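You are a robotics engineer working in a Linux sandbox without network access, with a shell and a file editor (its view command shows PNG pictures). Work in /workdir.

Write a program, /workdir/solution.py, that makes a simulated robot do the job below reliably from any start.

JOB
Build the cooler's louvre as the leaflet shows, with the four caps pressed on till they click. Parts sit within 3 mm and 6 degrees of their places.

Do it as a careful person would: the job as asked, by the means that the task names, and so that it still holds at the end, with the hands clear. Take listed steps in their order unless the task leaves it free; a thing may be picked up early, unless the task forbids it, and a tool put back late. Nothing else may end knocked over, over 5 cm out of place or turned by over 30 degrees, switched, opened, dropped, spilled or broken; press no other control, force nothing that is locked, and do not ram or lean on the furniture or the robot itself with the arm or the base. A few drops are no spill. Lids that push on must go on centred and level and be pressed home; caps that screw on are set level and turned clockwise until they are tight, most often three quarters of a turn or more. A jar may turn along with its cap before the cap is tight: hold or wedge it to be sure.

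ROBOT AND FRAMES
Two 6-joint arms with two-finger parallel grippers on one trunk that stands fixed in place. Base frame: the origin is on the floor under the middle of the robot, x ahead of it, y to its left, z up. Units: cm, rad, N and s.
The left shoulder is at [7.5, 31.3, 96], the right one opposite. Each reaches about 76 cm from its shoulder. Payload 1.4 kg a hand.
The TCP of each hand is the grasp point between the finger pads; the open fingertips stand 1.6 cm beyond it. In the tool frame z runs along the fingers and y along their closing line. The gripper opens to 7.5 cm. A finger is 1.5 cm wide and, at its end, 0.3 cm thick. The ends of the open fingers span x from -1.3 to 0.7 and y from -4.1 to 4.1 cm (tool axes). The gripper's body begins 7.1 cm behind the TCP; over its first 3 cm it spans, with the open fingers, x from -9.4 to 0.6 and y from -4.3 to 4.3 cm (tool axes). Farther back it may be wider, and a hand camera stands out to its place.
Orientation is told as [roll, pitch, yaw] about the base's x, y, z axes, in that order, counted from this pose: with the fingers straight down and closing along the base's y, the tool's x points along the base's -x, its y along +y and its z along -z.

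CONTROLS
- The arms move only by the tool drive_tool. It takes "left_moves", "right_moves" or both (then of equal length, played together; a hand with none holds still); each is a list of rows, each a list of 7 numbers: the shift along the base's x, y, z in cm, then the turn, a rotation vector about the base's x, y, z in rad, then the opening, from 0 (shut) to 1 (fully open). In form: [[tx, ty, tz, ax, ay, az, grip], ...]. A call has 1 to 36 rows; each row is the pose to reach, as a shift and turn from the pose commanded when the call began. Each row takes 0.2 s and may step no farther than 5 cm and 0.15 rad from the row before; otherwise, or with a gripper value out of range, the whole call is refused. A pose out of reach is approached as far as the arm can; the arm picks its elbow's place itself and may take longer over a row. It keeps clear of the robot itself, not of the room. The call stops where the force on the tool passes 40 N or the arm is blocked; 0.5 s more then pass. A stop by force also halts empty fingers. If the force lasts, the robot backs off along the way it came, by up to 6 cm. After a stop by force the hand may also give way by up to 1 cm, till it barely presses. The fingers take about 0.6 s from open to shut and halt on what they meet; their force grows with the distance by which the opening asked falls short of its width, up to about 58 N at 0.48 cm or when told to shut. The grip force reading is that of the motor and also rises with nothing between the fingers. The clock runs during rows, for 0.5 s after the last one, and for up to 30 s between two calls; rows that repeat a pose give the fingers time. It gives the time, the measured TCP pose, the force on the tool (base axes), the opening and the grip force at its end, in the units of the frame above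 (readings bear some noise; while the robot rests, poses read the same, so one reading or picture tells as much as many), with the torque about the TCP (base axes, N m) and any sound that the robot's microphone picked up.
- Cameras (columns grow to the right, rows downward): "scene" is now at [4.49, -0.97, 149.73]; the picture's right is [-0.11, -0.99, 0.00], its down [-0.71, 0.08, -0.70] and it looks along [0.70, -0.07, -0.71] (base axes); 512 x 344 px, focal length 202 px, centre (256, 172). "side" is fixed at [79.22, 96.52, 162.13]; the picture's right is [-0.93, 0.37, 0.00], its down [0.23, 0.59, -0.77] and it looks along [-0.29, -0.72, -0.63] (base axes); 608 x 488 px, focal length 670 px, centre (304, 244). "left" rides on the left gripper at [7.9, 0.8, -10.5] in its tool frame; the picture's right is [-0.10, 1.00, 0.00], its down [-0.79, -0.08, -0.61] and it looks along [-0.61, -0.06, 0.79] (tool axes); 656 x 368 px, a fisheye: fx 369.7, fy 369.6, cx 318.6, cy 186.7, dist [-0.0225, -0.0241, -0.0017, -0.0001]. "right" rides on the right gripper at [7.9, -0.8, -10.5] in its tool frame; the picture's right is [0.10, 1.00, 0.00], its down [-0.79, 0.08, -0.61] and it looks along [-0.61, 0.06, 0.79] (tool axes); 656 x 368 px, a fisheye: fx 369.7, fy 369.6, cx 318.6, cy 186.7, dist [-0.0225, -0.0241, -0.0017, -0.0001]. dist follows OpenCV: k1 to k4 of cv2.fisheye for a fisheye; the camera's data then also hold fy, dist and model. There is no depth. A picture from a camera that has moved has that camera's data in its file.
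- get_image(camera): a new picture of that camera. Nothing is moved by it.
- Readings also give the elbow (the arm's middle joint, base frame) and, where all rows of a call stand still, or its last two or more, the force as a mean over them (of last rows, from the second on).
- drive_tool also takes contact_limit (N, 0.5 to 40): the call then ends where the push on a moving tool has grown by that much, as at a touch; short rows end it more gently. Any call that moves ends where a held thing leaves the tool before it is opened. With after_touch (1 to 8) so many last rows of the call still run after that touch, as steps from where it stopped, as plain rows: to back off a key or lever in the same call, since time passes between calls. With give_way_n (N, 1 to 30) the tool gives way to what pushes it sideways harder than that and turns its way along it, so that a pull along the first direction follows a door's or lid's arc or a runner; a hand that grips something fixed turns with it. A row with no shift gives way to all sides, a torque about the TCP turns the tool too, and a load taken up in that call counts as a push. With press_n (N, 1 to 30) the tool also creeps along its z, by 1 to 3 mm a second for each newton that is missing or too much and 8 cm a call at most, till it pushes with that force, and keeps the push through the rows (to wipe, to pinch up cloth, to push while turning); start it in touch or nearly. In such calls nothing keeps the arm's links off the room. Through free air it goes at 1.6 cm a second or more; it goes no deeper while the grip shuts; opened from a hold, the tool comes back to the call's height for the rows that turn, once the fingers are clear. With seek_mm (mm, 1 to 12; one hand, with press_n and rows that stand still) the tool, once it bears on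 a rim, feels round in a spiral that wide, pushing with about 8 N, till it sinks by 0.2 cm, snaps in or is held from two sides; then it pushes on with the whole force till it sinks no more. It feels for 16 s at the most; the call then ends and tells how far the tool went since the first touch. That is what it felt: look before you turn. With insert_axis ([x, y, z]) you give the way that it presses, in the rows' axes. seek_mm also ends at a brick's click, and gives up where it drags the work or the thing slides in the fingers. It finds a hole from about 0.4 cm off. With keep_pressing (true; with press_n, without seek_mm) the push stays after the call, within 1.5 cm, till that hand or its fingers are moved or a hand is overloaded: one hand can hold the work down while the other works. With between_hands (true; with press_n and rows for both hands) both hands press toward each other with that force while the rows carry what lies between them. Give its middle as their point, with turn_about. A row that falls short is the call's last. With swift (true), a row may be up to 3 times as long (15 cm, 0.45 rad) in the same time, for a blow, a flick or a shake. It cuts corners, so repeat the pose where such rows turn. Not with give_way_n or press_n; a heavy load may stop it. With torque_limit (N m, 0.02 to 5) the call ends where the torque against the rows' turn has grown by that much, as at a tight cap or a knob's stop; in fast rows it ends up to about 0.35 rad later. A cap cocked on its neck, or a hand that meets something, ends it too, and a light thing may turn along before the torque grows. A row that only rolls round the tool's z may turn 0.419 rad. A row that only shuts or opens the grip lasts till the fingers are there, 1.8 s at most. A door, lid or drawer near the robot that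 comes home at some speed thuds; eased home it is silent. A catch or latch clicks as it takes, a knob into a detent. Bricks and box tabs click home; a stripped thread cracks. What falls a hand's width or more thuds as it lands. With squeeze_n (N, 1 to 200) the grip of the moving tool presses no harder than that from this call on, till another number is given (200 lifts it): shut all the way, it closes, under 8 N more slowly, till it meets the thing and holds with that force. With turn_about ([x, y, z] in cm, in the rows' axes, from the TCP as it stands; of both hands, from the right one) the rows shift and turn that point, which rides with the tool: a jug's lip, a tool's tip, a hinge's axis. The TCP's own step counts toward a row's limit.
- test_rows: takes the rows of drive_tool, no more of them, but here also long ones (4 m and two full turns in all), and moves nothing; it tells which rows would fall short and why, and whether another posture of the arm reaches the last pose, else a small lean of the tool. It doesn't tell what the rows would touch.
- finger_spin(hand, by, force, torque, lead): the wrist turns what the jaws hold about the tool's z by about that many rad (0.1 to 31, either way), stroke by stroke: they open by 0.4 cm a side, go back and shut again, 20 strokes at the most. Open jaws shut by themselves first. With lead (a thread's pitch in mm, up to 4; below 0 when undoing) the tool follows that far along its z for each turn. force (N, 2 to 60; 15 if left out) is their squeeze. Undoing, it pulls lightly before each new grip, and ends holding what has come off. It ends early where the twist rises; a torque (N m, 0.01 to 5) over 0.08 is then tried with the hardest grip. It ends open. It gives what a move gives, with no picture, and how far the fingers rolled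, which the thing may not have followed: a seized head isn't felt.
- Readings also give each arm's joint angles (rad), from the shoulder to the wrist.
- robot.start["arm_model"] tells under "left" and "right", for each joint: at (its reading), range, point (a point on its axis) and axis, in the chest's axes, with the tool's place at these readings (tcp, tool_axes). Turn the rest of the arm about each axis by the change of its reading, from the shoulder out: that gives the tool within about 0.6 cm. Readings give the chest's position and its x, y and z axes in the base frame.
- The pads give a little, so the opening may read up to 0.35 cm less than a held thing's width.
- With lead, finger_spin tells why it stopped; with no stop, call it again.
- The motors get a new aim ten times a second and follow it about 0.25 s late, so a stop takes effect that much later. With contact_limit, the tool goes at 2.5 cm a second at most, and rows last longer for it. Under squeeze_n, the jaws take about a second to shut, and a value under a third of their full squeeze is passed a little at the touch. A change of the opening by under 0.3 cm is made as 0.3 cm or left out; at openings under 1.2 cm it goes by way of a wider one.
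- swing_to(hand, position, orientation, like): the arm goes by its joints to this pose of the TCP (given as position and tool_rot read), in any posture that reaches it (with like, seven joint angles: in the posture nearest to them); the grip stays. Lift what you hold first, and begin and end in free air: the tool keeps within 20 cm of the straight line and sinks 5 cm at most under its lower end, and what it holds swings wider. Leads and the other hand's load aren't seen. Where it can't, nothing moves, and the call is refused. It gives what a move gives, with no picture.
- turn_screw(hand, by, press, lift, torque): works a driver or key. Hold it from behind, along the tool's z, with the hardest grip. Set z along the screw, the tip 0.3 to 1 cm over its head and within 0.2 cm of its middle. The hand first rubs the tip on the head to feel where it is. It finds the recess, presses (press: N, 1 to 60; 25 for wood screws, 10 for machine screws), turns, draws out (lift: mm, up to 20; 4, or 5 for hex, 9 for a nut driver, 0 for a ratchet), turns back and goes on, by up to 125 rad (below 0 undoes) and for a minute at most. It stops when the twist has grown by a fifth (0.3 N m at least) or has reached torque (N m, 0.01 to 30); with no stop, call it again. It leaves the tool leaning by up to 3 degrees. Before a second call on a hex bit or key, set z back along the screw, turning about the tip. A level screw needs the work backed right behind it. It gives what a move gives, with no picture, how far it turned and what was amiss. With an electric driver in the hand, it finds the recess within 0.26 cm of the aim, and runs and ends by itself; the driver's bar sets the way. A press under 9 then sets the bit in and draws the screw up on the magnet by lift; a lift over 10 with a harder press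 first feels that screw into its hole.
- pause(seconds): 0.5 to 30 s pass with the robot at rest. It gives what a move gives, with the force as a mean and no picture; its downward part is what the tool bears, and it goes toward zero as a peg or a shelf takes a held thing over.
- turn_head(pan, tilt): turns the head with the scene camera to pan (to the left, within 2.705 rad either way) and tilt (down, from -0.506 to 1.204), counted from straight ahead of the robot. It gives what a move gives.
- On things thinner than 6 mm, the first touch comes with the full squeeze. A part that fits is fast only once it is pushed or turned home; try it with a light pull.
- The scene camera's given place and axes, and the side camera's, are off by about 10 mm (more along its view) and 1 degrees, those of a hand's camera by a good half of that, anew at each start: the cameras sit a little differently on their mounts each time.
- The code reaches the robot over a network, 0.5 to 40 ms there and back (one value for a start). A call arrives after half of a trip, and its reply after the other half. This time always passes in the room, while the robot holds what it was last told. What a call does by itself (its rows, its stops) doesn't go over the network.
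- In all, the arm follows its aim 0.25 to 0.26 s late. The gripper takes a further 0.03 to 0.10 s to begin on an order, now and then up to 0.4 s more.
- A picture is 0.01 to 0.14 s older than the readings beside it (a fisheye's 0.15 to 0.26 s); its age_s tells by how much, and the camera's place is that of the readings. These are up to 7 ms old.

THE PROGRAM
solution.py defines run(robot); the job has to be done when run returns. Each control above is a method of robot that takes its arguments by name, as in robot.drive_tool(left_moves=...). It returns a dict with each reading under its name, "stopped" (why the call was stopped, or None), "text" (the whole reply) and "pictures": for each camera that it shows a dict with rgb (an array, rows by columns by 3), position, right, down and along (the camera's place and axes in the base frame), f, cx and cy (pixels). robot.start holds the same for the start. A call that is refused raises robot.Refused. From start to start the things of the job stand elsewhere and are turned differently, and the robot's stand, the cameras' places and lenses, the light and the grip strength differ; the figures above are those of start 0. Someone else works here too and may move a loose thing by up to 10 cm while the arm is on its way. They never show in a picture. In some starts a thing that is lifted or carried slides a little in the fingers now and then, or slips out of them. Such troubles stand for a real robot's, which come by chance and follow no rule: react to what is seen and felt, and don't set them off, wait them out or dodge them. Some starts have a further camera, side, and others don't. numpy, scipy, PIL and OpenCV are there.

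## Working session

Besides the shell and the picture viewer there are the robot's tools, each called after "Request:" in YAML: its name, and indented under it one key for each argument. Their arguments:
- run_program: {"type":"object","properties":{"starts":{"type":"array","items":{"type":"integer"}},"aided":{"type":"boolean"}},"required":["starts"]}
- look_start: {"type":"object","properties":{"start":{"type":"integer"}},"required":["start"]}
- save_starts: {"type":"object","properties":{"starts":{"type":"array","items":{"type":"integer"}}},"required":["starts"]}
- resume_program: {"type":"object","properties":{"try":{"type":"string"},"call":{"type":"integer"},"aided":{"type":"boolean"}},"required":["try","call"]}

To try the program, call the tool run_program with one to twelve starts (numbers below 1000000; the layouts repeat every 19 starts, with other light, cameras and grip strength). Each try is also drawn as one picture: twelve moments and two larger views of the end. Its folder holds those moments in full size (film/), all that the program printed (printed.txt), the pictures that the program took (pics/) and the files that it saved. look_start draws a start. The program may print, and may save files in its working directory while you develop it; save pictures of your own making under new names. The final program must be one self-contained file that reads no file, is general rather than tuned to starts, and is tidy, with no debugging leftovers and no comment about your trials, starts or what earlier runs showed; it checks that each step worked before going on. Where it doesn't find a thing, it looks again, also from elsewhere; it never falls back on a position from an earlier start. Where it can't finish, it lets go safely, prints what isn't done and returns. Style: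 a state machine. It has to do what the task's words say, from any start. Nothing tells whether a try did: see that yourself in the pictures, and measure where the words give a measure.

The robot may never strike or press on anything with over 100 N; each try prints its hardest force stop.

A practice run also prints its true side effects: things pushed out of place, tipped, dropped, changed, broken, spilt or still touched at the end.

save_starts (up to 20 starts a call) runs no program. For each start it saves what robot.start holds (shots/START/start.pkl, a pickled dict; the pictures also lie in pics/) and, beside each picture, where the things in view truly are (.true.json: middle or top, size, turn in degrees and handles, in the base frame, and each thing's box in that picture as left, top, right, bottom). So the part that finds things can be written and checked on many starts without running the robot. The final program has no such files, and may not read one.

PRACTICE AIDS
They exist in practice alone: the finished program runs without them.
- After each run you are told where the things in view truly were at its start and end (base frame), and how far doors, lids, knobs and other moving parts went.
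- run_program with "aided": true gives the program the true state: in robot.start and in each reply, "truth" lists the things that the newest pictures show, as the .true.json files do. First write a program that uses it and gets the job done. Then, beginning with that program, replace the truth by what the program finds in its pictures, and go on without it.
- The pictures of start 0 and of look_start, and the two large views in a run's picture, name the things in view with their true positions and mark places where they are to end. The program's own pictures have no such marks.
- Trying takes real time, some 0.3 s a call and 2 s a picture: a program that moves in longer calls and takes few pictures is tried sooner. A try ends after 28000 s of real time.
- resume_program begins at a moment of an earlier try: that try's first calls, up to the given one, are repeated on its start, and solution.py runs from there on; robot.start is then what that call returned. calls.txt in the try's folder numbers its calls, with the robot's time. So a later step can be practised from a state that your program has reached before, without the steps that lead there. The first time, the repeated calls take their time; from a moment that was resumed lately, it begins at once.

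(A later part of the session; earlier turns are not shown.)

```bash
cd /workdir && cat src/j_plan.py src/j_sweep.py
```

```text
# ---------------------------------------------------------------- keeping clear

def finger_points():
    depths = np.r_[np.arange(1.6, -2.6, -0.5), np.arange(-3.0, -6.1, -0.6)]
    backs, thicks = (np.interp(-depths, -FINGER[:, 0], FINGER[:, k]) for k in (1, 2))
    return np.vstack([np.vstack([grid(np.linspace(back, FRONT, int((FRONT - back) / (0.7 if z > -3 else 1.4)) + 2), [0, thick], [z]),
                                 grid([FRONT], np.arange(0.6, thick, 0.6), [z])])
                      for z, back, thick in zip(depths, backs, thicks)])


FINGER_POINTS = finger_points()
CARRIAGE_POINTS = np.vstack([grid([FRONT], span(4.2, 0.7), [-5.9, -6.6, -7.3, -8.0]), grid([-0.3], span(4.2, 0.7), [-5.9])])
BODY_BALLS = np.vstack([grid(np.linspace(-8.6, -0.2, 5), np.linspace(-3.5, 3.5, 5), [-7.9, -9.4], [1.0]),
                        grid([-9.3, 0.5], [-4.2, 4.2], [-7.2], [0.2]), grid([-4.4], [0], [-12, -15, -18], [4.0]),
                        [(2.0, 0, -12.5, 1.5), (4.8, 0.4, -12.5, 1.5), (8.4, 0.8, -12.6, 1.85), (7.9, 0.8, -10.6, 1.0)]])
PARKING = (-25, 27, 99, 0)
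FAR = 4.0                               # distances beyond this are all alike
EASY, HARD = 2.5, 4.0                   # costs of a grip


def hand_balls(hand, width, loaded=False):
    """Balls (middle and radius, in the tool's axes) that make up a hand, and its load."""
    points = [(FINGER_POINTS + EY * width / 2) * [1, s, 1] for s in SIDES] + [CARRIAGE_POINTS]
    if loaded and hand.load:
        points.append(apply(hand.load.grip, hand.load.kind.skin))
    body = BODY_BALLS * [1, 1 if hand.side == "left" else -1, 1, 1]
    return np.vstack([body, np.pad(np.vstack(points), ((0, 0), (0, 1)))])


def clearance(world, tools, balls, skip=(), sunk=0.0):
    """For each pose of the tool, the least distance from its balls to the table (as if sunk) and what stands on it."""
    points, radii = apply(tools, balls[:, :3]), balls[:, 3]
    apart = np.minimum(points[..., 2] - world.table + sunk, world.bench.off_leaflet(points, world.table))
    for thing in world.things:
        if not thing.hand and thing not in skip:
            local, hull = apply(inv(thing.T), points), thing.kind.hull
            near = np.maximum(hull[0] - local, local - hull[-1]).max(-1) - radii < FAR
            if near.any():
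                apart[near] = np.minimum(apart[near], thing.kind.distance(local[near]))
    return np.minimum((apart - radii).min(-1), FAR)


def arm_balls(hand, joints, width):
    """Middles and radii of balls along a whole arm, for each row of joints."""
    balls = hand_balls(hand, width, True)
    balls = np.vstack([balls[:len(BODY_BALLS)], balls[len(BODY_BALLS)::5]])
    bones = hand.model.bones(hand.side, joints)
    along = np.concatenate([np.linspace(bones[:, k], bones[:, k + 1], n, axis=1) for k, n in enumerate((5, 7, 3))], 1)
    return np.concatenate([along, apply(hand.pose_at(joints), balls[:, :3])], 1), np.r_[np.full(15, 4.5), balls[:, 3]]


def arms_apart(hand, joints, width, other, other_joints):
    """For each row of joints, the distance to the other arm in any of its postures."""
    points, radii = arm_balls(hand, joints, width)
    others, other_radii = arm_balls(other, np.atleast_2d(other_joints), other.width)
    gaps = cdist(points.reshape(-1, 3), others.reshape(-1, 3)) - np.tile(other_radii, len(others))
    return (gaps.min(1).reshape(len(joints), -1) - radii).min(1)


def lookout(hand, heading, radius, height, tilt):
    """A pose by its heading (positive toward the other arm), radius, height and outward tilt."""
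    rot = about(2, heading * DEG * (1 if hand.side == "right" else -1))
    T = pose(BASES[hand.side] * [1, 1, 0] + rot @ [radius, 0, height], rot @ about(1, -tilt * DEG) @ DOWN)
    return hand.pose_at(inverse(hand.side, T)[0])


def route(world, hand, T, width):
    """Joint stations by which a hand gets to T with the most room, and by how much that room falls short."""
    def raised(T, rise, back):
        inward = unit((BASES[hand.side] - T[:3, 3]) * [1, 1, 0])
        return np.clip(hand.joints_for(shifted(T, rise * EZ + back * inward))[0], LOWEST + [0, 0, 0.3, 0.1, 0.1, 0.1], HIGHEST - 0.1)

    other, balls = world.other(hand), hand_balls(hand, width, True)
    start, goal = hand.T, hand.joints_for(T)[0]
    detours = [[]] + [[raised(end, rise, back) for end in ends]
                      for rise, back in ((4, 0), (8, 1), (13, 3), (8, 10), (16, 12)) for ends in ([T], [start], [start, T])]
    aside = hand.joints_for(lookout(hand, *PARKING))[0]
    detours += [[aside], [raised(start, 8, 10), aside, raised(T, 8, 10)]]
    best = -np.inf, []
    for via in detours:
        stations = np.array([hand.joints, *via, goal])
        joints = np.vstack([np.linspace(a, b, int(np.abs(b - a) @ [22, 22, 14, 9, 9, 6]) + 2) for a, b in zip(stations, stations[1:])])
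        tools = hand.pose_at(joints)
        room = np.min([clearance(world, tools, balls), arms_apart(hand, joints, width, other, other.joints) - 3.5,
                       off_trunk(forward(hand.side, joints))], axis=0)
        wanted = [room[k] - 0.3 + 0.25 * np.linalg.norm(tools[:, :3, 3] - tools[k, :3, 3], axis=1) for k in (0, -1)]
        spare = (room - np.minimum(np.minimum(*wanted), 2.5)).min()
        if spare > best[0] + 0.05:
            best = spare, via
        if spare >= 0:
            break
    return best[1], -best[0]


# ---------------------------------------------------------------- grips

class Grip:
    """A way to hold a thing: T is the tool's pose in its axes, with the fingers' lowest point at `tip`.

    width: the width held; opening: the opening on the way there; release: how high over its seat it is let go;
    way: the tool's shift, in its own axes, for each cm that it rises from the grip, at a slant from the vertical;
    dip: how much lower it aims as the fingers shut."""

    def __init__(self, tip, yaw, lean, tilt, width, opening, cost, release=0.0, slant=0.0, dip=0.0):
        rot = about(1, -tilt * DEG) @ DOWN
        ends = np.array([(FRONT, 0, 1.6), (-0.6, 0, 1.6), (-1.3, 0, 1.3)]) @ rot.T
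        place = [-(rot @ [tilt / 85, 0, 1.6])[0], 0, -ends[:, 2].min()]
        self.T = pose(tip, about(2, yaw * DEG) @ about(0, lean * DEG)) @ pose(place, rot)
        self.width, self.opening, self.cost = width, opening, cost
        self.release, self.lean, self.dip = release, lean, dip
        self.way = self.T[:3, :3].T @ about(2, yaw * DEG) @ [0, -np.tan(slant * DEG), 1]


def turns(count):
    return np.array([level((0, 0, 0), 2 * np.pi * k / count) for k in range(count)])


def leaning_cap_grip(lean, tilt):
    """For a cap at the end of the arm's reach: one fingertip on the table beside it, the other high on its wall."""
    sin, cos = np.sin(abs(lean) * DEG), np.cos(lean * DEG)
    opening = 1.95 * cos + 1.4 * sin + 0.35
    tip = (0.12, -np.sign(lean) * (1.15 - opening / 2 * cos), 0.22 + opening / 2 * sin)
    return Grip(tip, 0, lean, tilt, 1.6, opening, 3 + (lean / 10) ** 2, dip=0.55)


class Handling:
    """How a kind of thing is held and set in.

    alike: the turns that leave it the same; above: how high over a grip the fingertips are free of it;
    entry: how high over its seat it is lined up; drop: how far it comes straight down to there;
    marks: its points that have to meet the seat, within the tolerance; slack: how far along it a grip may be off."""

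    def __init__(self, grips, alike, above, entry, drop, marks, tolerance, slack=0.0):
        self.grips, self.alike, self.above, self.entry, self.drop = grips, alike, above, entry, drop
        self.marks, self.tolerance, self.slack = np.array(marks, float), tolerance, slack


HANDLING = {
    VANE: Handling([Grip((0, -back, 1.5), 90, 0, tilt, 0.3, 2.0, abs(tilt - 25) / 25 + abs(back - 2.6) / 2)
                    for back in (2.6, 3.6, -2.6) for tilt in range(-10, 51, 5)],
                   turns(2), 2.6, 2.7, 1.5, [(0, s * 6.6, 0) for s in SIDES], 0.06, slack=0.5),
    LINK_BAR: Handling([Grip((0, 0.2, 2.8), 90, 0, tilt, 1.9, 3.6, abs(tilt - 25) / 25) for tilt in range(-10, 51, 5)],
                       turns(2), 2.4, 1.1, 2.6, [(s * 9.8, 0, 0) for s in SIDES], 0.04),
    STRIP: Handling([Grip((x, 0, 0.25), 0, 0, tilt, 1.4, 3.0, abs(tilt) / 40 + abs(x) / 4, 0.5)
                     for x in span(5.6, 1.4) for tilt in range(-30, 31, 10)] +
                    [Grip((x, np.sign(lean) * 0.32, 0.05), 0, lean, tilt, 1.72, 3.0, 1 + abs(tilt) / 40 + abs(x) / 4, 1.1, lean * 0.7)
                     for x in span(5.6, 1.4) for lean in (35, -35) for tilt in range(-30, 31, 10)],
                    turns(2), 2.0, 2.5, 1.0, [(s * POST, 0, 0) for s in SIDES], 0.04, slack=0.2),
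    CAP: Handling([Grip((0, 0, 0.45 + tilt / 250), 0, 0, tilt, 1.6, 3.2, abs(tilt - 20) / 25, 0.6)
                   for tilt in (*range(0, 50, 5), 48, 51, 54)] +
                  [leaning_cap_grip(s * lean, tilt) for s in SIDES for lean in (10, 20) for tilt in range(42, 61, 2)],
                  turns(72), 1.8, 1.5, 1.0, [(0, 0, 0)], 0.035)}


class Place:
    """Where a thing can be set down: one of the frame's seats, or a spot to leave it for a while."""

    def __init__(self, kind, T, seat=False):
        self.kind, self.T, self.seat = kind, T, seat


def stances(world, hand, kind, T, grips, skip, putting=None):
    """For each grip of a thing at T, to be taken or put there: the cost (inf where it can't be had) and its best turn."""
    alike = HANDLING[kind].alike
    costs = np.full((len(grips), len(alike)), np.inf)
    for grip, cost in zip(grips, costs):
        seating = putting is not None and putting.seat
        if kind is CAP and grip.lean and seating:
            continue
        tools = shifted(T @ alike @ grip.T, seating * grip.release * EZ)
        joints, room = hand.joints_for(tools)
        room = np.minimum(room, hand.joints_for(shifted(tools, 5 * EZ))[1] + 0.3)
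        reaching = 2 * ramp(room, 3.0, 0.4) ** 2 + 4 * ramp(room, 0.7, 0.15) + 0.3 * (joints[:, 4:] ** 2).sum(1)
        able = np.nonzero(room > 0.15)[0]
        able = able[::len(able) // 20 + 1]
        if len(able):
            balls = hand_balls(hand, grip.opening if putting is None else grip.width + 0.9)
            free = np.minimum(*(clearance(world, shifted(tools[able], rise * EZ), balls, skip) for rise in (0, 1.5)))
            cost[able] = np.where(free > 0.1, reaching[able] + 2 * ramp(free, 1.0, 0.1) ** 2, np.inf)
    return costs.min(1), alike[costs.argmin(1)]


class Move:
    """A hand takes a thing, turned by `taken` to suit the arm, with a grip, and carries it to a place."""

    def __init__(self, cost, hand, thing, grip, taken, place, sweeps=False):
        self.cost, self.hand, self.thing, self.grip, self.taken, self.place = cost, hand, thing, grip, taken, place
        self.sweeps, self.origin = sweeps, None


class Planner:
    """Finds the cheapest way to bring one of some things to a place, at once or by way of a spot."""

    def __init__(self, world, shunned):
        self.world, self.shunned, self.known = world, shunned, {}

    def stances(self, hand, what, putting=False):
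        """`what` is a thing or a place."""
        key = hand, what, putting
            grips = HANDLING[what.kind].grips
            self.known[key] = stances(self.world, hand, what.kind, what.T, grips, [what], what if putting else None)

    def costs(self, hand, kind):
        return np.array([grip.cost + 1.5 * self.shunned.count((hand, grip)) for grip in HANDLING[kind].grips])

    def direct(self, thing, place):
        grips, moves = HANDLING[thing.kind].grips, []
        for hand in self.world.hands:
            taking, taken = self.stances(hand, thing)
            if np.isfinite(taking).any():
                costs = taking + self.stances(hand, place, True)[0] + self.costs(hand, thing.kind)
                n = np.argmin(costs)
                moves.append(Move(costs[n], hand, thing, grips[n], taken[n], place))
        return cheapest(moves)

    def by_way_of(self, things, spots, place):
        """The first of two moves."""
        moves = []
        for spot in spots:
            first = cheapest([self.direct(thing, spot) for thing in things])
            second = first and self.direct(spot, place)
            if second:
                first.cost += second.cost + 2
                moves.append(first)
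        return cheapest(moves)

    def sweeping(self, cap):
        """A move that takes a loose strip, to sweep a cap with, and puts it back."""
        grips, ways, moves = HANDLING[STRIP].grips, lanes(self.world, cap), []
        for strip in self.world.all(STRIP):
            for hand in self.world.hands * (not strip.seated):
                taking, taken = self.stances(hand, strip)
                stroke = best_stroke(self.world, hand, strip, cap, ways, np.array([grip.T for grip in grips]), taking + self.costs(hand, STRIP))
                if stroke:
                    moves.append(Move(stroke.cost, hand, strip, grips[stroke.hold], taken[stroke.hold], Place(STRIP, strip.T), True))
                    moves[-1].stroke = stroke  #D
        return cheapest(moves)


def cheapest(moves):
    return min((move for move in moves if move and np.isfinite(move.cost)), key=lambda move: move.cost, default=None)


def elbow_room(world, kind, T, skip=()):
    """How far a thing at T would stand from the table's edge and from all else."""
    points = apply(T, kind.skin)
    if kind is CAP:
        points = T[:3, 3] + 0.8 * (turns(16)[:, :3, 0] + EZ / 2)
    return min(on_map(world.bench.inside, points).min(), on_map(world.bench.leaflet, points).min(),
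               *(t.kind.distance(apply(inv(t.T), points)).min() for t in world.things if not t.hand and t not in skip))


def table_spots(world, kind, most=14):
    """Free places on the table between the arms, the roomiest first and well apart."""
    rooms = {}
    for x, y, yaw in grid(np.arange(32, 62, 1.5), span(36, 2), [0] if kind is CAP else np.arange(4) * np.pi / 4):
        T = world.resting(kind, (x, y), yaw)
        room = elbow_room(world, kind, T)
        if room > 2.0:
            rooms[Place(kind, T)] = min(room, 5.0) - abs(y) / 15 - abs(x - 44) / 15
    spots = []
    for spot in sorted(rooms, key=rooms.get, reverse=True):
        if len(spots) < most and all(np.linalg.norm(step_of(inv(spot.T) @ s.T) * [1, 1, 1, 6, 6, 6]) > 3.5 for s in spots):
            spots.append(spot)
    return spots


# ---------------------------------------------------------------- where to watch from

WATCH_TURNS = np.array([about(2, yaw * DEG) @ about(1, -tilt * DEG) @ about(2, roll * DEG) @ DOWN
                        for yaw, tilt, roll in grid(span(120, 15), np.arange(-20, 71, 10), span(90, 30))])
WATCH_BEARING = unit(np.array([-0.42, 0.0, 1.0]))       # in the tool's axes, between the picture's edge and the fingers


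def sharpness(lines, axis, ends):
    """What cameras tell of a thing's place, by their lines of sight: much across its axis, less (ends) along it."""
    across = unit(np.cross(lines, axis))
    along = np.cross(unit(lines), across)
    outer = across[..., None] * across[..., None, :] + ends * along[..., None] * along[..., None, :]
    return outer / (lines ** 2).sum(-1)[..., None, None]


def hidden(world, hand, tool, thing):
    """Whether other things hide much of a thing from a hand's camera, with the tool at that pose."""
    eye, points = apply(tool, hand.mount[:3, 3]), apply(thing.T, thing.kind.shape.core)
    return np.any([other.kind.shape.hides(apply(inv(other.T), eye), apply(inv(other.T), points), 0.1)
                   for other in world.things if other.kind.shape and other is not thing], 0).mean() > 0.3


def watching_pose(world, hand, points, work=None):
    """A pose from which a hand's camera sees the points well. If the other hand is to carry its load
    through the poses `work`: across that hand's line of sight, and clear of it."""
    middle, other = points.mean(0), world.other(hand)
    worker = work is not None and other
    busy = worker.joints_for(work)[0] if worker else other.joints
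    tools = np.vstack([poses(middle - WATCH_TURNS @ (hand.mount[:3, 3] + distance * WATCH_BEARING), WATCH_TURNS)
                       for distance in (21, 25, 30, 36, 45, 55)] + [hand.T[None]])
    joints, room = hand.joints_for(tools)
    eyes = apply(tools, hand.mount[None, :3, 3])[:, 0]
    worth = ramp(unit(eyes - middle)[:, 2], 0.15, 0.4) * np.exp(-0.1 * (joints[:, 4:] ** 2).sum(1)) * (room > 1.0)
    hiding = [(FRAME.shape, world.frame.T)]
    if worker:
        axis = (work[0] @ worker.load.grip)[:3, :3] @ worker.load.kind.axis
        told = sharpness(middle - eyes, axis, 0.4) + sharpness(middle - apply(work[0], worker.mount[:3, 3]), axis, 0.04)
        worth /= np.sqrt(np.diagonal(np.linalg.inv(told + 1e-7 * np.eye(3)), axis1=1, axis2=2) @ [1, 1, 0.3])
        hiding += [(shape, work[0] @ pose(EY * s * worker.width / 2)) for s, shape in zip(SIDES, FINGER_SHAPES)]
        hiding += [(CARRIAGE_SHAPE, work[0]), (BODY_SHAPE, work[0])]
    else:
        worth /= np.linalg.norm(middle - eyes, axis=1)
        hiding += [(t.kind.shape, t.T) for t in world.things
                   if t.kind in (STRIP, LINK_BAR) and t.kind.distance(apply(inv(t.T), middle[None]))[0] > 0.3]
    worth[-1] *= 1.15
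    best, found, balls = 0.0, None, hand_balls(hand, FULL)
    for n in np.argsort(-worth)[:900]:
        if worth[n] <= best:
            break
        seen = apply(inv(tools[n] @ hand.mount), points)
        free = hand.first_view.free(hand.first_view.picture.project(seen)) & (seen[:, 2] > 1)
        free &= (world.bench.off_leaflet(np.linspace(eyes[n], points, 20, endpoint=False), world.table) > 0).all(0)
        for shape, place in hiding:
            free &= ~shape.hides(apply(inv(place), eyes[n]), apply(inv(place), points), 0.0)
        if worth[n] * free.mean() ** 1.5 > best and clearance(world, tools[n:n + 1], balls)[0] > 3 \
                and arms_apart(hand, joints[n:n + 1], FULL, other, busy)[0] > 8 and route(world, hand, tools[n], FULL)[1] < 0.3:
            best, found = worth[n] * free.mean() ** 1.5, tools[n]
    return found


# ---------------------------------------------------------------- sweeping a cap to where it can be taken

RUN_IN, SKIM = 1.8, 0.35                # how far behind the cap a stroke begins, and how high over the table it goes


def plough(heading, slope, roll):
    """The pose of a sloping strip whose low end touches a cap at the origin to push it along x, and the width that pushes."""
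    rot = about(2, heading * DEG) @ about(1, slope * DEG) @ about(0, roll * DEG)
    edges = grid(np.arange(13, 8, -0.1), [-0.7, 0.7], [0, 1]) @ rot.T
    floor = edges[:, 2].min() - SKIM
    low = edges[edges[:, 2] < floor + 1.5]
    return pose((-0.8 - low[:, 0].max(), -low[:, 1].mean(), -floor), rot), np.ptp(low[:, 1])


PLOUGHS, PLOUGH_WIDTHS = map(np.array, zip(*(
    (T @ end, width) for angles in (*grid([90, -90], [20, 30, 45, 60, 75], range(0, 360, 90)), *grid([0], [20, 35, 50, 70], [0, 180]))
    for T, width in [plough(*angles)] for end in turns(2))))
STRIP_BALLS = grid(span(13, 0.5), [-0.7, 0.7], [0, 1], [0])


def taking_cost(world, cap, T):
    """How hard it is for the better hand to take a cap that stands at T."""
    grips = [grip for grip in HANDLING[CAP].grips if not grip.lean][3::2]
    return min((stances(world, hand, CAP, T, grips, [cap])[0] + [grip.cost for grip in grips]).min() for hand in world.hands)


def lanes(world, cap):
    """Straight free ways along which a cap gets to a better place: cost, start (with x along the way) and length."""
    found, wanted = [], min(elbow_room(world, CAP, cap.T, [cap]) - 0.15, 1.0)
    for heading in yaw_of(world.frame.T) + np.arange(24) * 15 * DEG:
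        start, ways = level(cap.T[:3, 3], heading), []
        for length in np.arange(1.5, 20, 1.5):
            T = shifted(cap.T, length * start[:3, 0])
            if elbow_room(world, CAP, T, [cap]) < wanted or ways and min(ways)[0] < 1.3 + length / 10:
                break
            ways += [(taking_cost(world, cap, T) + length / 10, length)] * int(length > 2)
        found += [(cost, start, length) for cost, length in sorted(ways)[:2] if cost - length / 10 < EASY + 1]
    return sorted(found, key=lambda lane: lane[0])


class Stroke:
    """A strip, in the pose `plough` on a lane, pushes a cap along it by `length`; `hold` numbers the grip."""

    def __init__(self, cost, cap, lane, length, plough, hold):
        self.cost, self.cap, self.lane, self.length, self.plough, self.hold = cost, cap, lane, length, plough, hold


def best_stroke(world, hand, strip, cap, lanes, holds, costs):
    """The best stroke along one of the lanes, with the tool at one of the poses `holds` in the strip's axes."""
    best, able, balls = None, np.nonzero(np.isfinite(costs))[0], hand_balls(hand, 1.7)
    for cost, lane, length in lanes * bool(len(able)):
        steps = np.linspace(-RUN_IN, length, int(length / 1.5) + 3)
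        strips = np.array([lane @ pose(step * EX) for step in steps])[:, None] @ PLOUGHS
        free = clearance(world, strips, STRIP_BALLS, [strip, cap], FAR).min(0)
        tools = strips[:, :, None] @ holds[able]
        joints, room = hand.joints_for(np.array([shifted(tools[k], rise * EZ) for k in (0, -1) for rise in (0, LIFT)]))
        total = (3 * ramp(room, 4.0, 1.0) ** 2 + 0.3 * (joints[..., 4:] ** 2).sum(-1)).max(0) + cost + costs[able]
        total += np.linalg.norm(tools[0, ..., :3, 3] - cap.T[:3, 3], axis=-1) / 12
        total += (3 / PLOUGH_WIDTHS + 3 * ramp(free, 1.5, 0.3) ** 2)[:, None]
        total[(room.min(0) < 1.0) | (free < 0.3)[:, None]] = np.inf
        for n, k in np.transpose(np.unravel_index(np.argsort(total, axis=None)[:25], total.shape)):
            if total[n, k] >= (best.cost if best else np.inf):
                break
            apart = clearance(world, tools[:, n, k], balls, [strip]).min()
            if apart > 0.8:
                best = cheapest([best, Stroke(total[n, k] + 3 * ramp(apart, 2.5, 0.8) ** 2, cap, lane, length, PLOUGHS[n], able[k])])
    return best
```

```bash
cd /workdir && cat src/k_skills.py src/f_parts.py
```

```text
# ---------------------------------------------------------------- skills

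LOOKOUTS = [(-20, 42, 102, 25), (-5, 27, 99, 0), (15, 44, 102, 27), (28, 34, 103, 12)]
MORE_LOOKOUTS = [(45, 30, 99, 0), (28, 51, 94, 24), (-5, 50, 95, 20), (-40, 34, 103, 12)]
SQUEEZE, LIFT = 30, 4.0


def travel(world, hand, T, opening=None):
    """Takes a hand to T round what is in its way; the other arm makes room if need be."""
    via, other = [], world.other(hand)
    if hand.joints_for(T)[1] < -1.5:
        raise Trouble(f"the {hand.side} hand can't reach its place")
    if world.bench:
        width = hand.width if hand.load else max(hand.width, opening or 0)
        via, short = route(world, hand, T, width)
        near = arms_apart(hand, hand.joints_for(T)[0][None], width, other, other.joints)[0] < 6
        if (near or short > 0.5) and not other.load and not other.parked:
            park(world, other)
            via, short = route(world, hand, T, width)
        if short > 0.3: note("route short", hand.side, short)  #D
    if np.linalg.norm(change(hand.T, T)[:3]) > 12:
        hand.residual = np.eye(4)
    hand.parked = False
    return hand.settle(T, via, opening)


def park(world, hand):
    if not hand.parked:
        hand.parked = True
        hand.settle(lookout(hand, *PARKING), route(world, hand, lookout(hand, *PARKING), hand.width)[0])
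        hand.residual = np.eye(4)


def look(world, hands, loose, wide=1.0):
    seen = Observation(world, [hand.view() for hand in hands], loose, wide=wide)
    note_look(seen)  #D
    return seen


def watch(world, hand, points, work=None):
    """Takes a hand to where it sees the points well; False if there is no such place."""
    place = watching_pose(world, hand, points, work)
    if place is not None and np.abs(change(hand.T, place)).max() > 1e-6:
        travel(world, hand, place, FULL)
    return place is not None


def locate(world, hands, thing):
    """Looks where exactly a thing lies; what it stands in has gone along with it. False if it is not seen."""
    before = thing.T
    seen = look(world, hands, {thing: AT_REST})
    if not seen.shows(thing):
        return False
    seen.adopt()
    for other in world.things:
        if other is not thing and isinstance(thing.place, Thing) and thing.place in (other, other.place):
            other.T = shifted(other.T, (thing.T - before)[:3, 3] * [1, 1, 0])
    return True


def eyes_on(world, hand, thing):
    """Takes both hands to where they see a thing well; gives those that do."""
    points = apply(thing.T, thing.kind.sight_points)
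    return [h for h in (hand, world.other(hand)) if watch(world, h, points)] or [hand]


def take(world, move):
    """Grips a thing where it is seen to be, and lifts it."""
    hand, thing, grip, handling = move.hand, move.thing, move.grip, HANDLING[move.thing.kind]

    def grasp(rise):
        return thing.T @ grip.T @ pose(rise * grip.way)

    def off(rise):
        shift, angles = np.split(change(hand.T, grasp(rise)), 2)
        return np.r_[np.maximum(np.abs(shift @ thing.T[:3, :3]) - handling.slack * thing.kind.axis, 0), np.abs(angles)]

    thing.T = thing.T @ move.taken
    blind = thing.kind is CAP and (thing.misses or hidden(world, hand, grasp(handling.above), thing))
    if blind and not locate(world, eyes_on(world, hand, thing), thing):
        raise Lost(thing, "is not where it was")
    travel(world, hand, grasp(handling.above + 2.5), grip.opening)
    for attempt in range(7):
        seen = not (blind and hidden(world, hand, hand.T, thing)) and locate(world, [hand], thing)
        if not (seen or attempt):
            if not blind:
                raise Lost(thing, "is not where it was")
            look(world, [hand], {}, 0.4).adopt()
        miss = off(handling.above) / (1 + attempt / 4)
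        note("take", hand.side, thing.kind.name, change(hand.T, grasp(handling.above)))  #D
        if miss[:2].max() < 0.12 and miss[2] < 0.35 and miss[3:].max() < 0.02:
            hand.slide(grasp(-grip.dip))
            note("down", change(hand.T, grasp(0)), hand.force)  #D
            if np.linalg.norm(off(0)[:3]) < 0.45 + 0.05 * attempt:
                break
            hand.slide(grasp(handling.above + 1), 0.8)
        hand.home(grasp(handling.above), np.zeros((1, 3)), 0.08, 1.0)
    else:
        raise Trouble(f"the fingers can't get at the {thing.kind.name}")
    hand.grip(0.0, squeeze_n=SQUEEZE)
    note("shut", hand.width, hand.reply[hand.side + "_grip_force"], change(hand.T, grasp(0)))  #D
    if not grip.width - min(0.45, 0.7 * grip.width) < hand.width < grip.opening - 0.35:
        hand.grip(grip.opening)
        hand.slide(grasp(handling.above + 2), 0.8)
        raise Trouble(f"the fingers missed the {thing.kind.name}")
    move.origin = Place(thing.kind, thing.T)
    thing.held_by(hand)
    thing.place = None
    centre(thing, grip)
    hand.slide(shifted(hand.T, LIFT * EZ), 0.8)


def centre(thing, grip):
    """Reckons with the fingers' having brought the thing between them into line."""
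    middle = thing.kind.hull.mean(0)
    if thing.kind is CAP and thing.hand.width < grip.width + 0.05:
        askew = np.cross(thing.grip[:3, 2], unit(thing.grip[:3, 2] * [1, 0, 1]))
        thing.grip = thing.grip @ pose(middle) @ pose(rot=turn(askew @ thing.grip[:3, :3])) @ pose(-middle)
    thing.grip = shifted(thing.grip, -EY * apply(thing.grip, middle)[1])


def check_hold(move):
    if move.hand.width < move.grip.width - min(0.6, 0.7 * move.grip.width):
        raise Lost(move.thing, "slipped out of the fingers")


def behold(world, hands, move):
    """Finds how a held thing sits in the fingers, and where."""
    thing = move.thing
    check_hold(move)
    for scale in (1, 4):
        seen = look(world, hands, {thing: (CAP_IN_HAND if thing.kind is CAP and scale == 1 else IN_HAND) * scale}, scale ** 0.3)
        if seen.shows(thing):
            seen.adopt()
            return
    note("NOT SHOWN")  #D
    seen.adopt([])


def misses(thing, T):
    marks = HANDLING[thing.kind].marks
    return apply(thing.T, marks) - apply(T, marks)


def bring(world, move):
    """Carries a held thing over its place, with the other hand watching; gives its goal and the hands that see it."""
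    hand, thing, place, handling = move.hand, move.thing, move.place, HANDLING[move.thing.kind]
    grip = copy.copy(move.grip)
    grip.T = inv(thing.grip)
    costs, turned = stances(world, hand, thing.kind, place.T, [grip], [], place)
    if not np.isfinite(costs[0]):
        turned = stances(world, hand, thing.kind, place.T, [move.grip], [], place)[1]
    goal, hands, watcher = place.T @ turned[0], [hand], world.other(hand)
    work = np.array([shifted(goal, rise * EZ) @ grip.T for rise in (handling.entry, 0, 4.2, 7)])
    travel(world, hand, work[2])
    if watch(world, watcher, apply(goal, thing.kind.sight_points) + handling.entry * EZ, work):
        hands.append(watcher)
    behold(world, hands, move)
    return goal, hands


def sweep(world, move, stroke):
    """Pushes a cap along its lane with the end of the held strip, and looks after each stage whether it came along."""
    hand, strip, cap, along = move.hand, move.thing, stroke.cap, stroke.lane[:3, 0]

    def strip_at(ahead, rise=0.0):
        return pose(cap.T[:3, 3] + ahead * along + rise * EZ, stroke.lane[:3, :3]) @ stroke.plough

    def go(ahead, rise=0.0):
        return hand.follow(strip_at(ahead, rise) @ inv(strip.grip))

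    def sees_cap(doubt):
        check_hold(move)
        seen = look(world, hands, {strip: IN_HAND, cap: AT_REST * [doubt, doubt, 1, 1, 1, 1]}, 1.5)
        seen.adopt([thing for thing in (strip, cap) if seen.shows(thing)])
        cap.T = world.resting(CAP, cap.T[:3, 3], 0.0)
        note("sweep cap", apply(inv(stroke.lane), cap.T[:3, 3]), seen.shows(cap), "tip", apply(inv(stroke.lane) @ strip.T @ inv(stroke.plough), np.zeros(3)), seen.shows(strip), hand.force)  #D
        return seen.shows(cap)

    lag, hands, watcher = hand.lag, [hand], world.other(hand)
    strips = np.array([strip_at(ahead, rise) for rise in (0, LIFT) for ahead in (-RUN_IN, stroke.length)])
    travel(world, hand, strips[2] @ inv(strip.grip))
    points = np.vstack([apply(stroke.lane, grid(np.linspace(0, stroke.length, 4), SIDES, [0.3, 1.5])),
                        *(apply(T, STRIP.shape.core[::3]) for T in strips[:2])])
    if watch(world, watcher, points[points[:, 2] < world.table + 7], strips @ inv(strip.grip)):
        hands.append(watcher)
    for rise in (1.5, 0.0):
        sees_cap(1)
        go(-RUN_IN, rise)
    sees_cap(1)
    for stage in range(int(stroke.length / 2.5) + 2):
        ahead = min(stroke.length - (cap.T - stroke.lane)[:3, 3] @ along, 2.5)
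        if ahead < 0.4 or not go(ahead):
            break
        cap.T = expected = shifted(cap.T, ahead * along)
        if sees_cap(2.5) and np.linalg.norm((cap.T - expected)[:3, 3]) > 1.0:
            break
    hand.follow(shifted(hand.T, 0.3 * EZ - 0.6 * along))
    hand.lag = lag
    hand.slide(shifted(hand.T, LIFT * EZ), 0.8)
    if not (sees_cap(1) or sees_cap(4)) and watcher in hands:
        raise Lost(cap, "is not where it was swept to")


def line_up(world, hands, move, T):
    """Brings a held thing to T, from above, by looking and correcting."""
    thing, handling = move.thing, HANDLING[move.thing.kind]
    tolerance = handling.tolerance if move.place.seat else 0.2
    for attempt in range(4):
        move.hand.home(T @ inv(thing.grip), apply(thing.grip, handling.marks), tolerance, handling.drop)
        behold(world, hands, move)
        miss = np.abs(misses(thing, T)).max(0)
        note("line", thing.kind.name, step_of(inv(T) @ thing.T), thing.hand.force)  #D
        if miss[:2].max() < tolerance * (1.5 + attempt / 3) and miss[2] < 0.25:
            return


def lower(thing, T):
    """Lowers a held thing to T in short steps; False as soon as it is held up."""
    height = thing.T[2, 3] - T[2, 3]
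    while height > 0:
        height = max(0.0, height - 0.95)
        thing.hand.slide(shifted(T, height * EZ) @ inv(thing.grip), 0.25)
        note("lower", height, step_of(inv(T) @ thing.T), thing.hand.force)  #D
        if misses(thing, T)[:, 2].max() > height + 0.4:
            return False
    return True


def set_in(world, hands, move, goal):
    """Lowers a held thing into its place, trying again wherever it is held up."""
    thing, handling = move.thing, HANDLING[move.thing.kind]
    release = shifted(goal, (move.grip.release if move.place.seat else -0.15) * EZ)
    for attempt in range(10):
        aside = 0.03 * max(attempt - 2, 0) * np.array([np.cos(2.4 * attempt), np.sin(2.4 * attempt), 0])
        line_up(world, hands, move, shifted(goal, handling.entry * EZ + aside))
        lowered = lower(thing, shifted(release, aside))
        behold(world, hands, move)
        miss = np.abs(misses(thing, release)).max(0)
        note("IN" if lowered else "HELD UP", step_of(inv(goal) @ thing.T), thing.hand.force)  #D
        if miss.max() < (0.42 if move.place.seat else 1.2):
            return
    raise Trouble(f"the {thing.kind.name} does not go in")


def press_home(hand):
    """Presses down harder and harder till there is a click."""
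    for step in range(8):
        hand.press(5.0)
        note("press", 5 * step + 5, hand.T[:3, 3], hand.force, hand.reply["text"].split("\n")[-1][-30:])  #D
        if "snap" in hand.reply["text"] or "click" in hand.reply["text"]:
            hand.slide(hand.T, 1.0)
            return True
    hand.slide(hand.T, 1.0)
    return False


def let_go(move):
    hand, thing = move.hand, move.thing
    thing.held_by(None)
    hand.grip(max(hand.width, move.grip.width) + 1.2)
    hand.slide(hand.T @ pose((HANDLING[thing.kind].above + 2.5) * move.grip.way), 0.8)


def put_down(world, move):
    """Lowers a held thing straight down till something bears it, and lets go."""
    thing = move.thing
    lower(thing, shifted(thing.T, (world.table - apply(thing.T, thing.kind.hull)[:, 2].min()) * EZ))
    let_go(move)


def check_place(world, hands, thing, goal):
    """Looks whether a thing that was let go sits at its goal."""
    thing.T = goal
    seen = look(world, hands, {thing: IN_HAND * [1, 1, 2, 1, 1, 1]})
    if not seen.shows(thing):
        raise Lost(thing, "is not where it was put")
    seen.adopt()
    rests = HANDLING[thing.kind].marks + (PIN * EZ if thing.kind is VANE else 0)
    miss = np.abs(apply(thing.T, rests) - apply(goal, rests)).max(0)
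    note("LEFT", thing.kind.name, step_of(inv(goal) @ thing.T))  #D
    return miss[:2].max() < 0.45 and miss[2] < 0.3


# ---------------------------------------------------------------- the parts (cm, each from the middle of its foot)

SIDES = (1, -1)
SLOTS = (np.arange(8) - 3.5) * 2.8      # the vanes' places along the frame
RAIL, RAIL_TOP = 7.5, 3.9               # the rails' middle lines, across the frame, and their height
POST, POST_TOP = 12.2, 6.1              # the posts' places along the rails, and their height
PIN = 2.6                               # the height of a vane's pins over its foot
BOARD = 0.6                             # the jig's board under the frame
TABLE_GUESS = 74.0                      # where the search for the frame begins
HALF_TURN = level((0, 0, 0), np.pi)


class Kind:
    """A sort of thing: shape and colour for pictures, boxes to keep clear of, and its foot's height at rest."""

    def __init__(self, name, shape, colour, boxes, foot):
        self.name, self.shape, self.colour, self.foot = name, shape, colour, foot
        boxes = np.sort(np.array(boxes, float), axis=1)
        self.middles, self.halves = boxes.mean(1), (boxes[:, 1] - boxes[:, 0]) / 2
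        self.hull = box(boxes[:, 0].min(0), boxes[:, 1].max(0))
        self.axis = np.eye(3)[np.argmax(self.hull[-1] - self.hull[0])]
        self.sight_points = grid(*(a + (b - a) * np.array([0, 0.04, 0.15, 0.5, 0.85, 0.96, 1] if b - a > 6 else [0, 1])
                                   for a, b in zip(*self.hull[[0, -1]])))
        self.skin = np.vstack([grid(*(np.linspace(a, b, int((b - a) / 2.5) + 2) for a, b in zip(*ends)))
                               for ends in boxes])

    def distance(self, points):
        out = np.abs(points[:, None] - self.middles) - self.halves
        return (np.linalg.norm(np.maximum(out, 0), axis=2) + np.minimum(out.max(2), 0)).min(1)


def frame_kind():
    blocks, rods = [], []
    boxes = [((-15.0, -9.8, -BOARD), (15.0, 9.8, 0.0))]
    for s in SIDES:
        blocks.append(box((-13.4, s * 6.8, 0), (13.4, s * 8.2, 3.1)))
        for a, b in zip(np.r_[-13.4, SLOTS + 0.31], np.r_[SLOTS - 0.31, 13.4]):
            first = [(a, RAIL_TOP)] if a == -13.4 else [(a, RAIL_TOP - 0.2), (a + 0.2, RAIL_TOP)]
            last = [(b, RAIL_TOP)] if b == 13.4 else [(b, RAIL_TOP - 0.2), (b - 0.2, RAIL_TOP)]
            blocks.append(prism([(a, 3.1), (b, 3.1)] + first + last, 1, s * 6.8, s * 8.2))
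        blocks.append(box((s * 12.4, -6.8, 0), (s * 13.4, 6.8, 3.5)))
        rods += [((t * POST, s * RAIL, RAIL_TOP), (t * POST, s * RAIL, POST_TOP - 0.12), 0.275) for t in SIDES]
        boxes += [((-13.4, s * 6.8, 0), (13.4, s * 8.2, RAIL_TOP)), ((s * 12.4, -8.2, 0), (s * 13.4, 8.2, 3.5)),
                  ((-15.0, s * 8.2, 0), (15.0, s * 9.8, 1.1)), ((s * 13.4, -9.8, 0), (s * 15.0, 9.8, 1.1))]
        boxes += [((t * POST - 0.3, s * RAIL - 0.3, 0), (t * POST + 0.3, s * RAIL + 0.3, POST_TOP)) for t in SIDES]
    return Kind("frame", Shape(blocks, rods, pitch=0.25), "grey", boxes, BOARD)


def vane_kind():
    blocks = [box((-0.15, -6.62, 0), (0.15, 6.62, 1.8))]
    blocks += [prism([(s * 0.7, 1.8), (s * 6.62, 1.8), (s * 6.62, 3.4), (s * 0.9, 3.4), (s * 0.7, 3.2)], 0, -0.15, 0.15)
               for s in SIDES]
    rods = [((0, s * 6.62, PIN), (0, s * 8.1, PIN), 0.27) for s in SIDES]
    boxes = [((-0.15, -6.6, 0), (0.15, 6.6, 3.4)), ((-0.25, -8.1, 2.35), (0.25, 8.1, 2.85))]
    return Kind("vane", Shape(blocks, rods, pitch=0.15), "cream", boxes, 0.6)


def link_kind():
    body, knob = ((-10.8, -0.6, 0), (10.8, 0.6, 2.0)), ((-0.95, -0.55, 2.0), (0.95, 0.55, 4.2))
    blocks = [box((-10.8, -0.6, 0.8), body[1]), box(*knob)]
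    blocks += [box((a, -0.6, 0), (b, 0.6, 0.8)) for a, b in zip(np.r_[-10.8, SLOTS + 0.2], np.r_[SLOTS - 0.2, 10.8])]
    return Kind("link bar", Shape(blocks), "orange", [body, knob], 0.0)


def strip_kind():
    body = (-13.0, -0.7, 0), (13.0, 0.7, 1.0)
    shape = Shape([box((-12.985, -0.685, 0.015), (12.985, 0.685, 0.985))], rings=[((s * POST, 0, 1.0), EZ, 0.32) for s in SIDES], pitch=0.12)
    shape.core = grid(span(12, 1.0), [0.0], [0.5])
    return Kind("keeper strip", shape, "blue", [body], 1.2)


FRAME, VANE, LINK_BAR, STRIP = frame_kind(), vane_kind(), link_kind(), strip_kind()
CAP = Kind("cap", Shape([], [((0, 0, 0), (0, 0, 1.43), 0.8)], pitch=0.1), "black",
           [((-0.75, -0.75, 0), (0.75, 0.75, 1.6))], 0.0)
LOUVRE = Kind("louvre", None, None, [((-13.4, -8.2, 0), (13.4, 8.2, 5.2))], BOARD)
STAND = Kind("vane stand", None, None, [((-11.5, -5.0, 0), (11.5, 5.0, 1.5))], 0.0)
REST = Kind("strip rest", None, None,
            [((s * 6.5, -4.5, 0), (s * 7.5, 4.5, 1.2)) for s in SIDES] + [((-7, -0.5, 0), (7, 0.5, 1.2))], 0.0)
TRUNK = Kind("robot's trunk", None, None, [((-20, -60, 60), (16.2, 60, 86.4)), ((-6, -6, 86), (6, 6, 150))] +
             [((0, s * 23.7, 86), (12.4, s * 36.3, 98.2)) for s in SIDES], 0.0)


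# ---------------------------------------------------------------- the gripper (tool axes)

FULL = 7.5                              # the widest opening
# A finger's cross-sections: z, how far it reaches back along x, and its thickness.
FINGER = np.array([(1.6, -0.6, 0.15), (1.3, -1.3, 0.2), (-1.04, -2.94, 0.62), (-5.13, -5.8, 2.32), (-6.0, -6.4, 2.32)])
FRONT = 0.68
CAMERA = np.array([8.4, 0.0, -12.6])    # the middle of its housing
FINGER_SHAPES = [Shape([np.vstack([box((back, 0, z), (FRONT, s * thick, z)) for z, back, thick in sections])
                        for sections in (FINGER[:3], FINGER[2:])], pitch=9) for s in SIDES]
CARRIAGE_SHAPE = Shape([box((-9.4, -6.2, -9.0), (0.75, 6.2, -5.9))], pitch=9)
BODY_SHAPE = Shape([], [((-4.4, 0, -8.0), (-4.4, 0, -22.0), 4.2), ((0, 0, -12.0), (9.0, 0, -10.5), 1.3)], pitch=9)


def finger_edges(width):
    """The edges of the fingers that their own camera sees plainly."""
    lines = [((FRONT, 0.2, 1.28), (FRONT, 0.58, -0.83), 16), ((FRONT, 0.72, -1.286), (FRONT, 2.066, -4.516), 24),
             ((FRONT, 0.045, 1.6), (FRONT, 0.1, 1.6), 2)]
    if width > 3:
        lines.append(((-1.7, 0.006, 0.76), (-4.783, 0.048, -3.72), 24))
    return Wire([((a + EY * width / 2) * [1, s, 1], (b + EY * width / 2) * [1, s, 1], n)
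                 for a, b, n in lines for s in SIDES])
```

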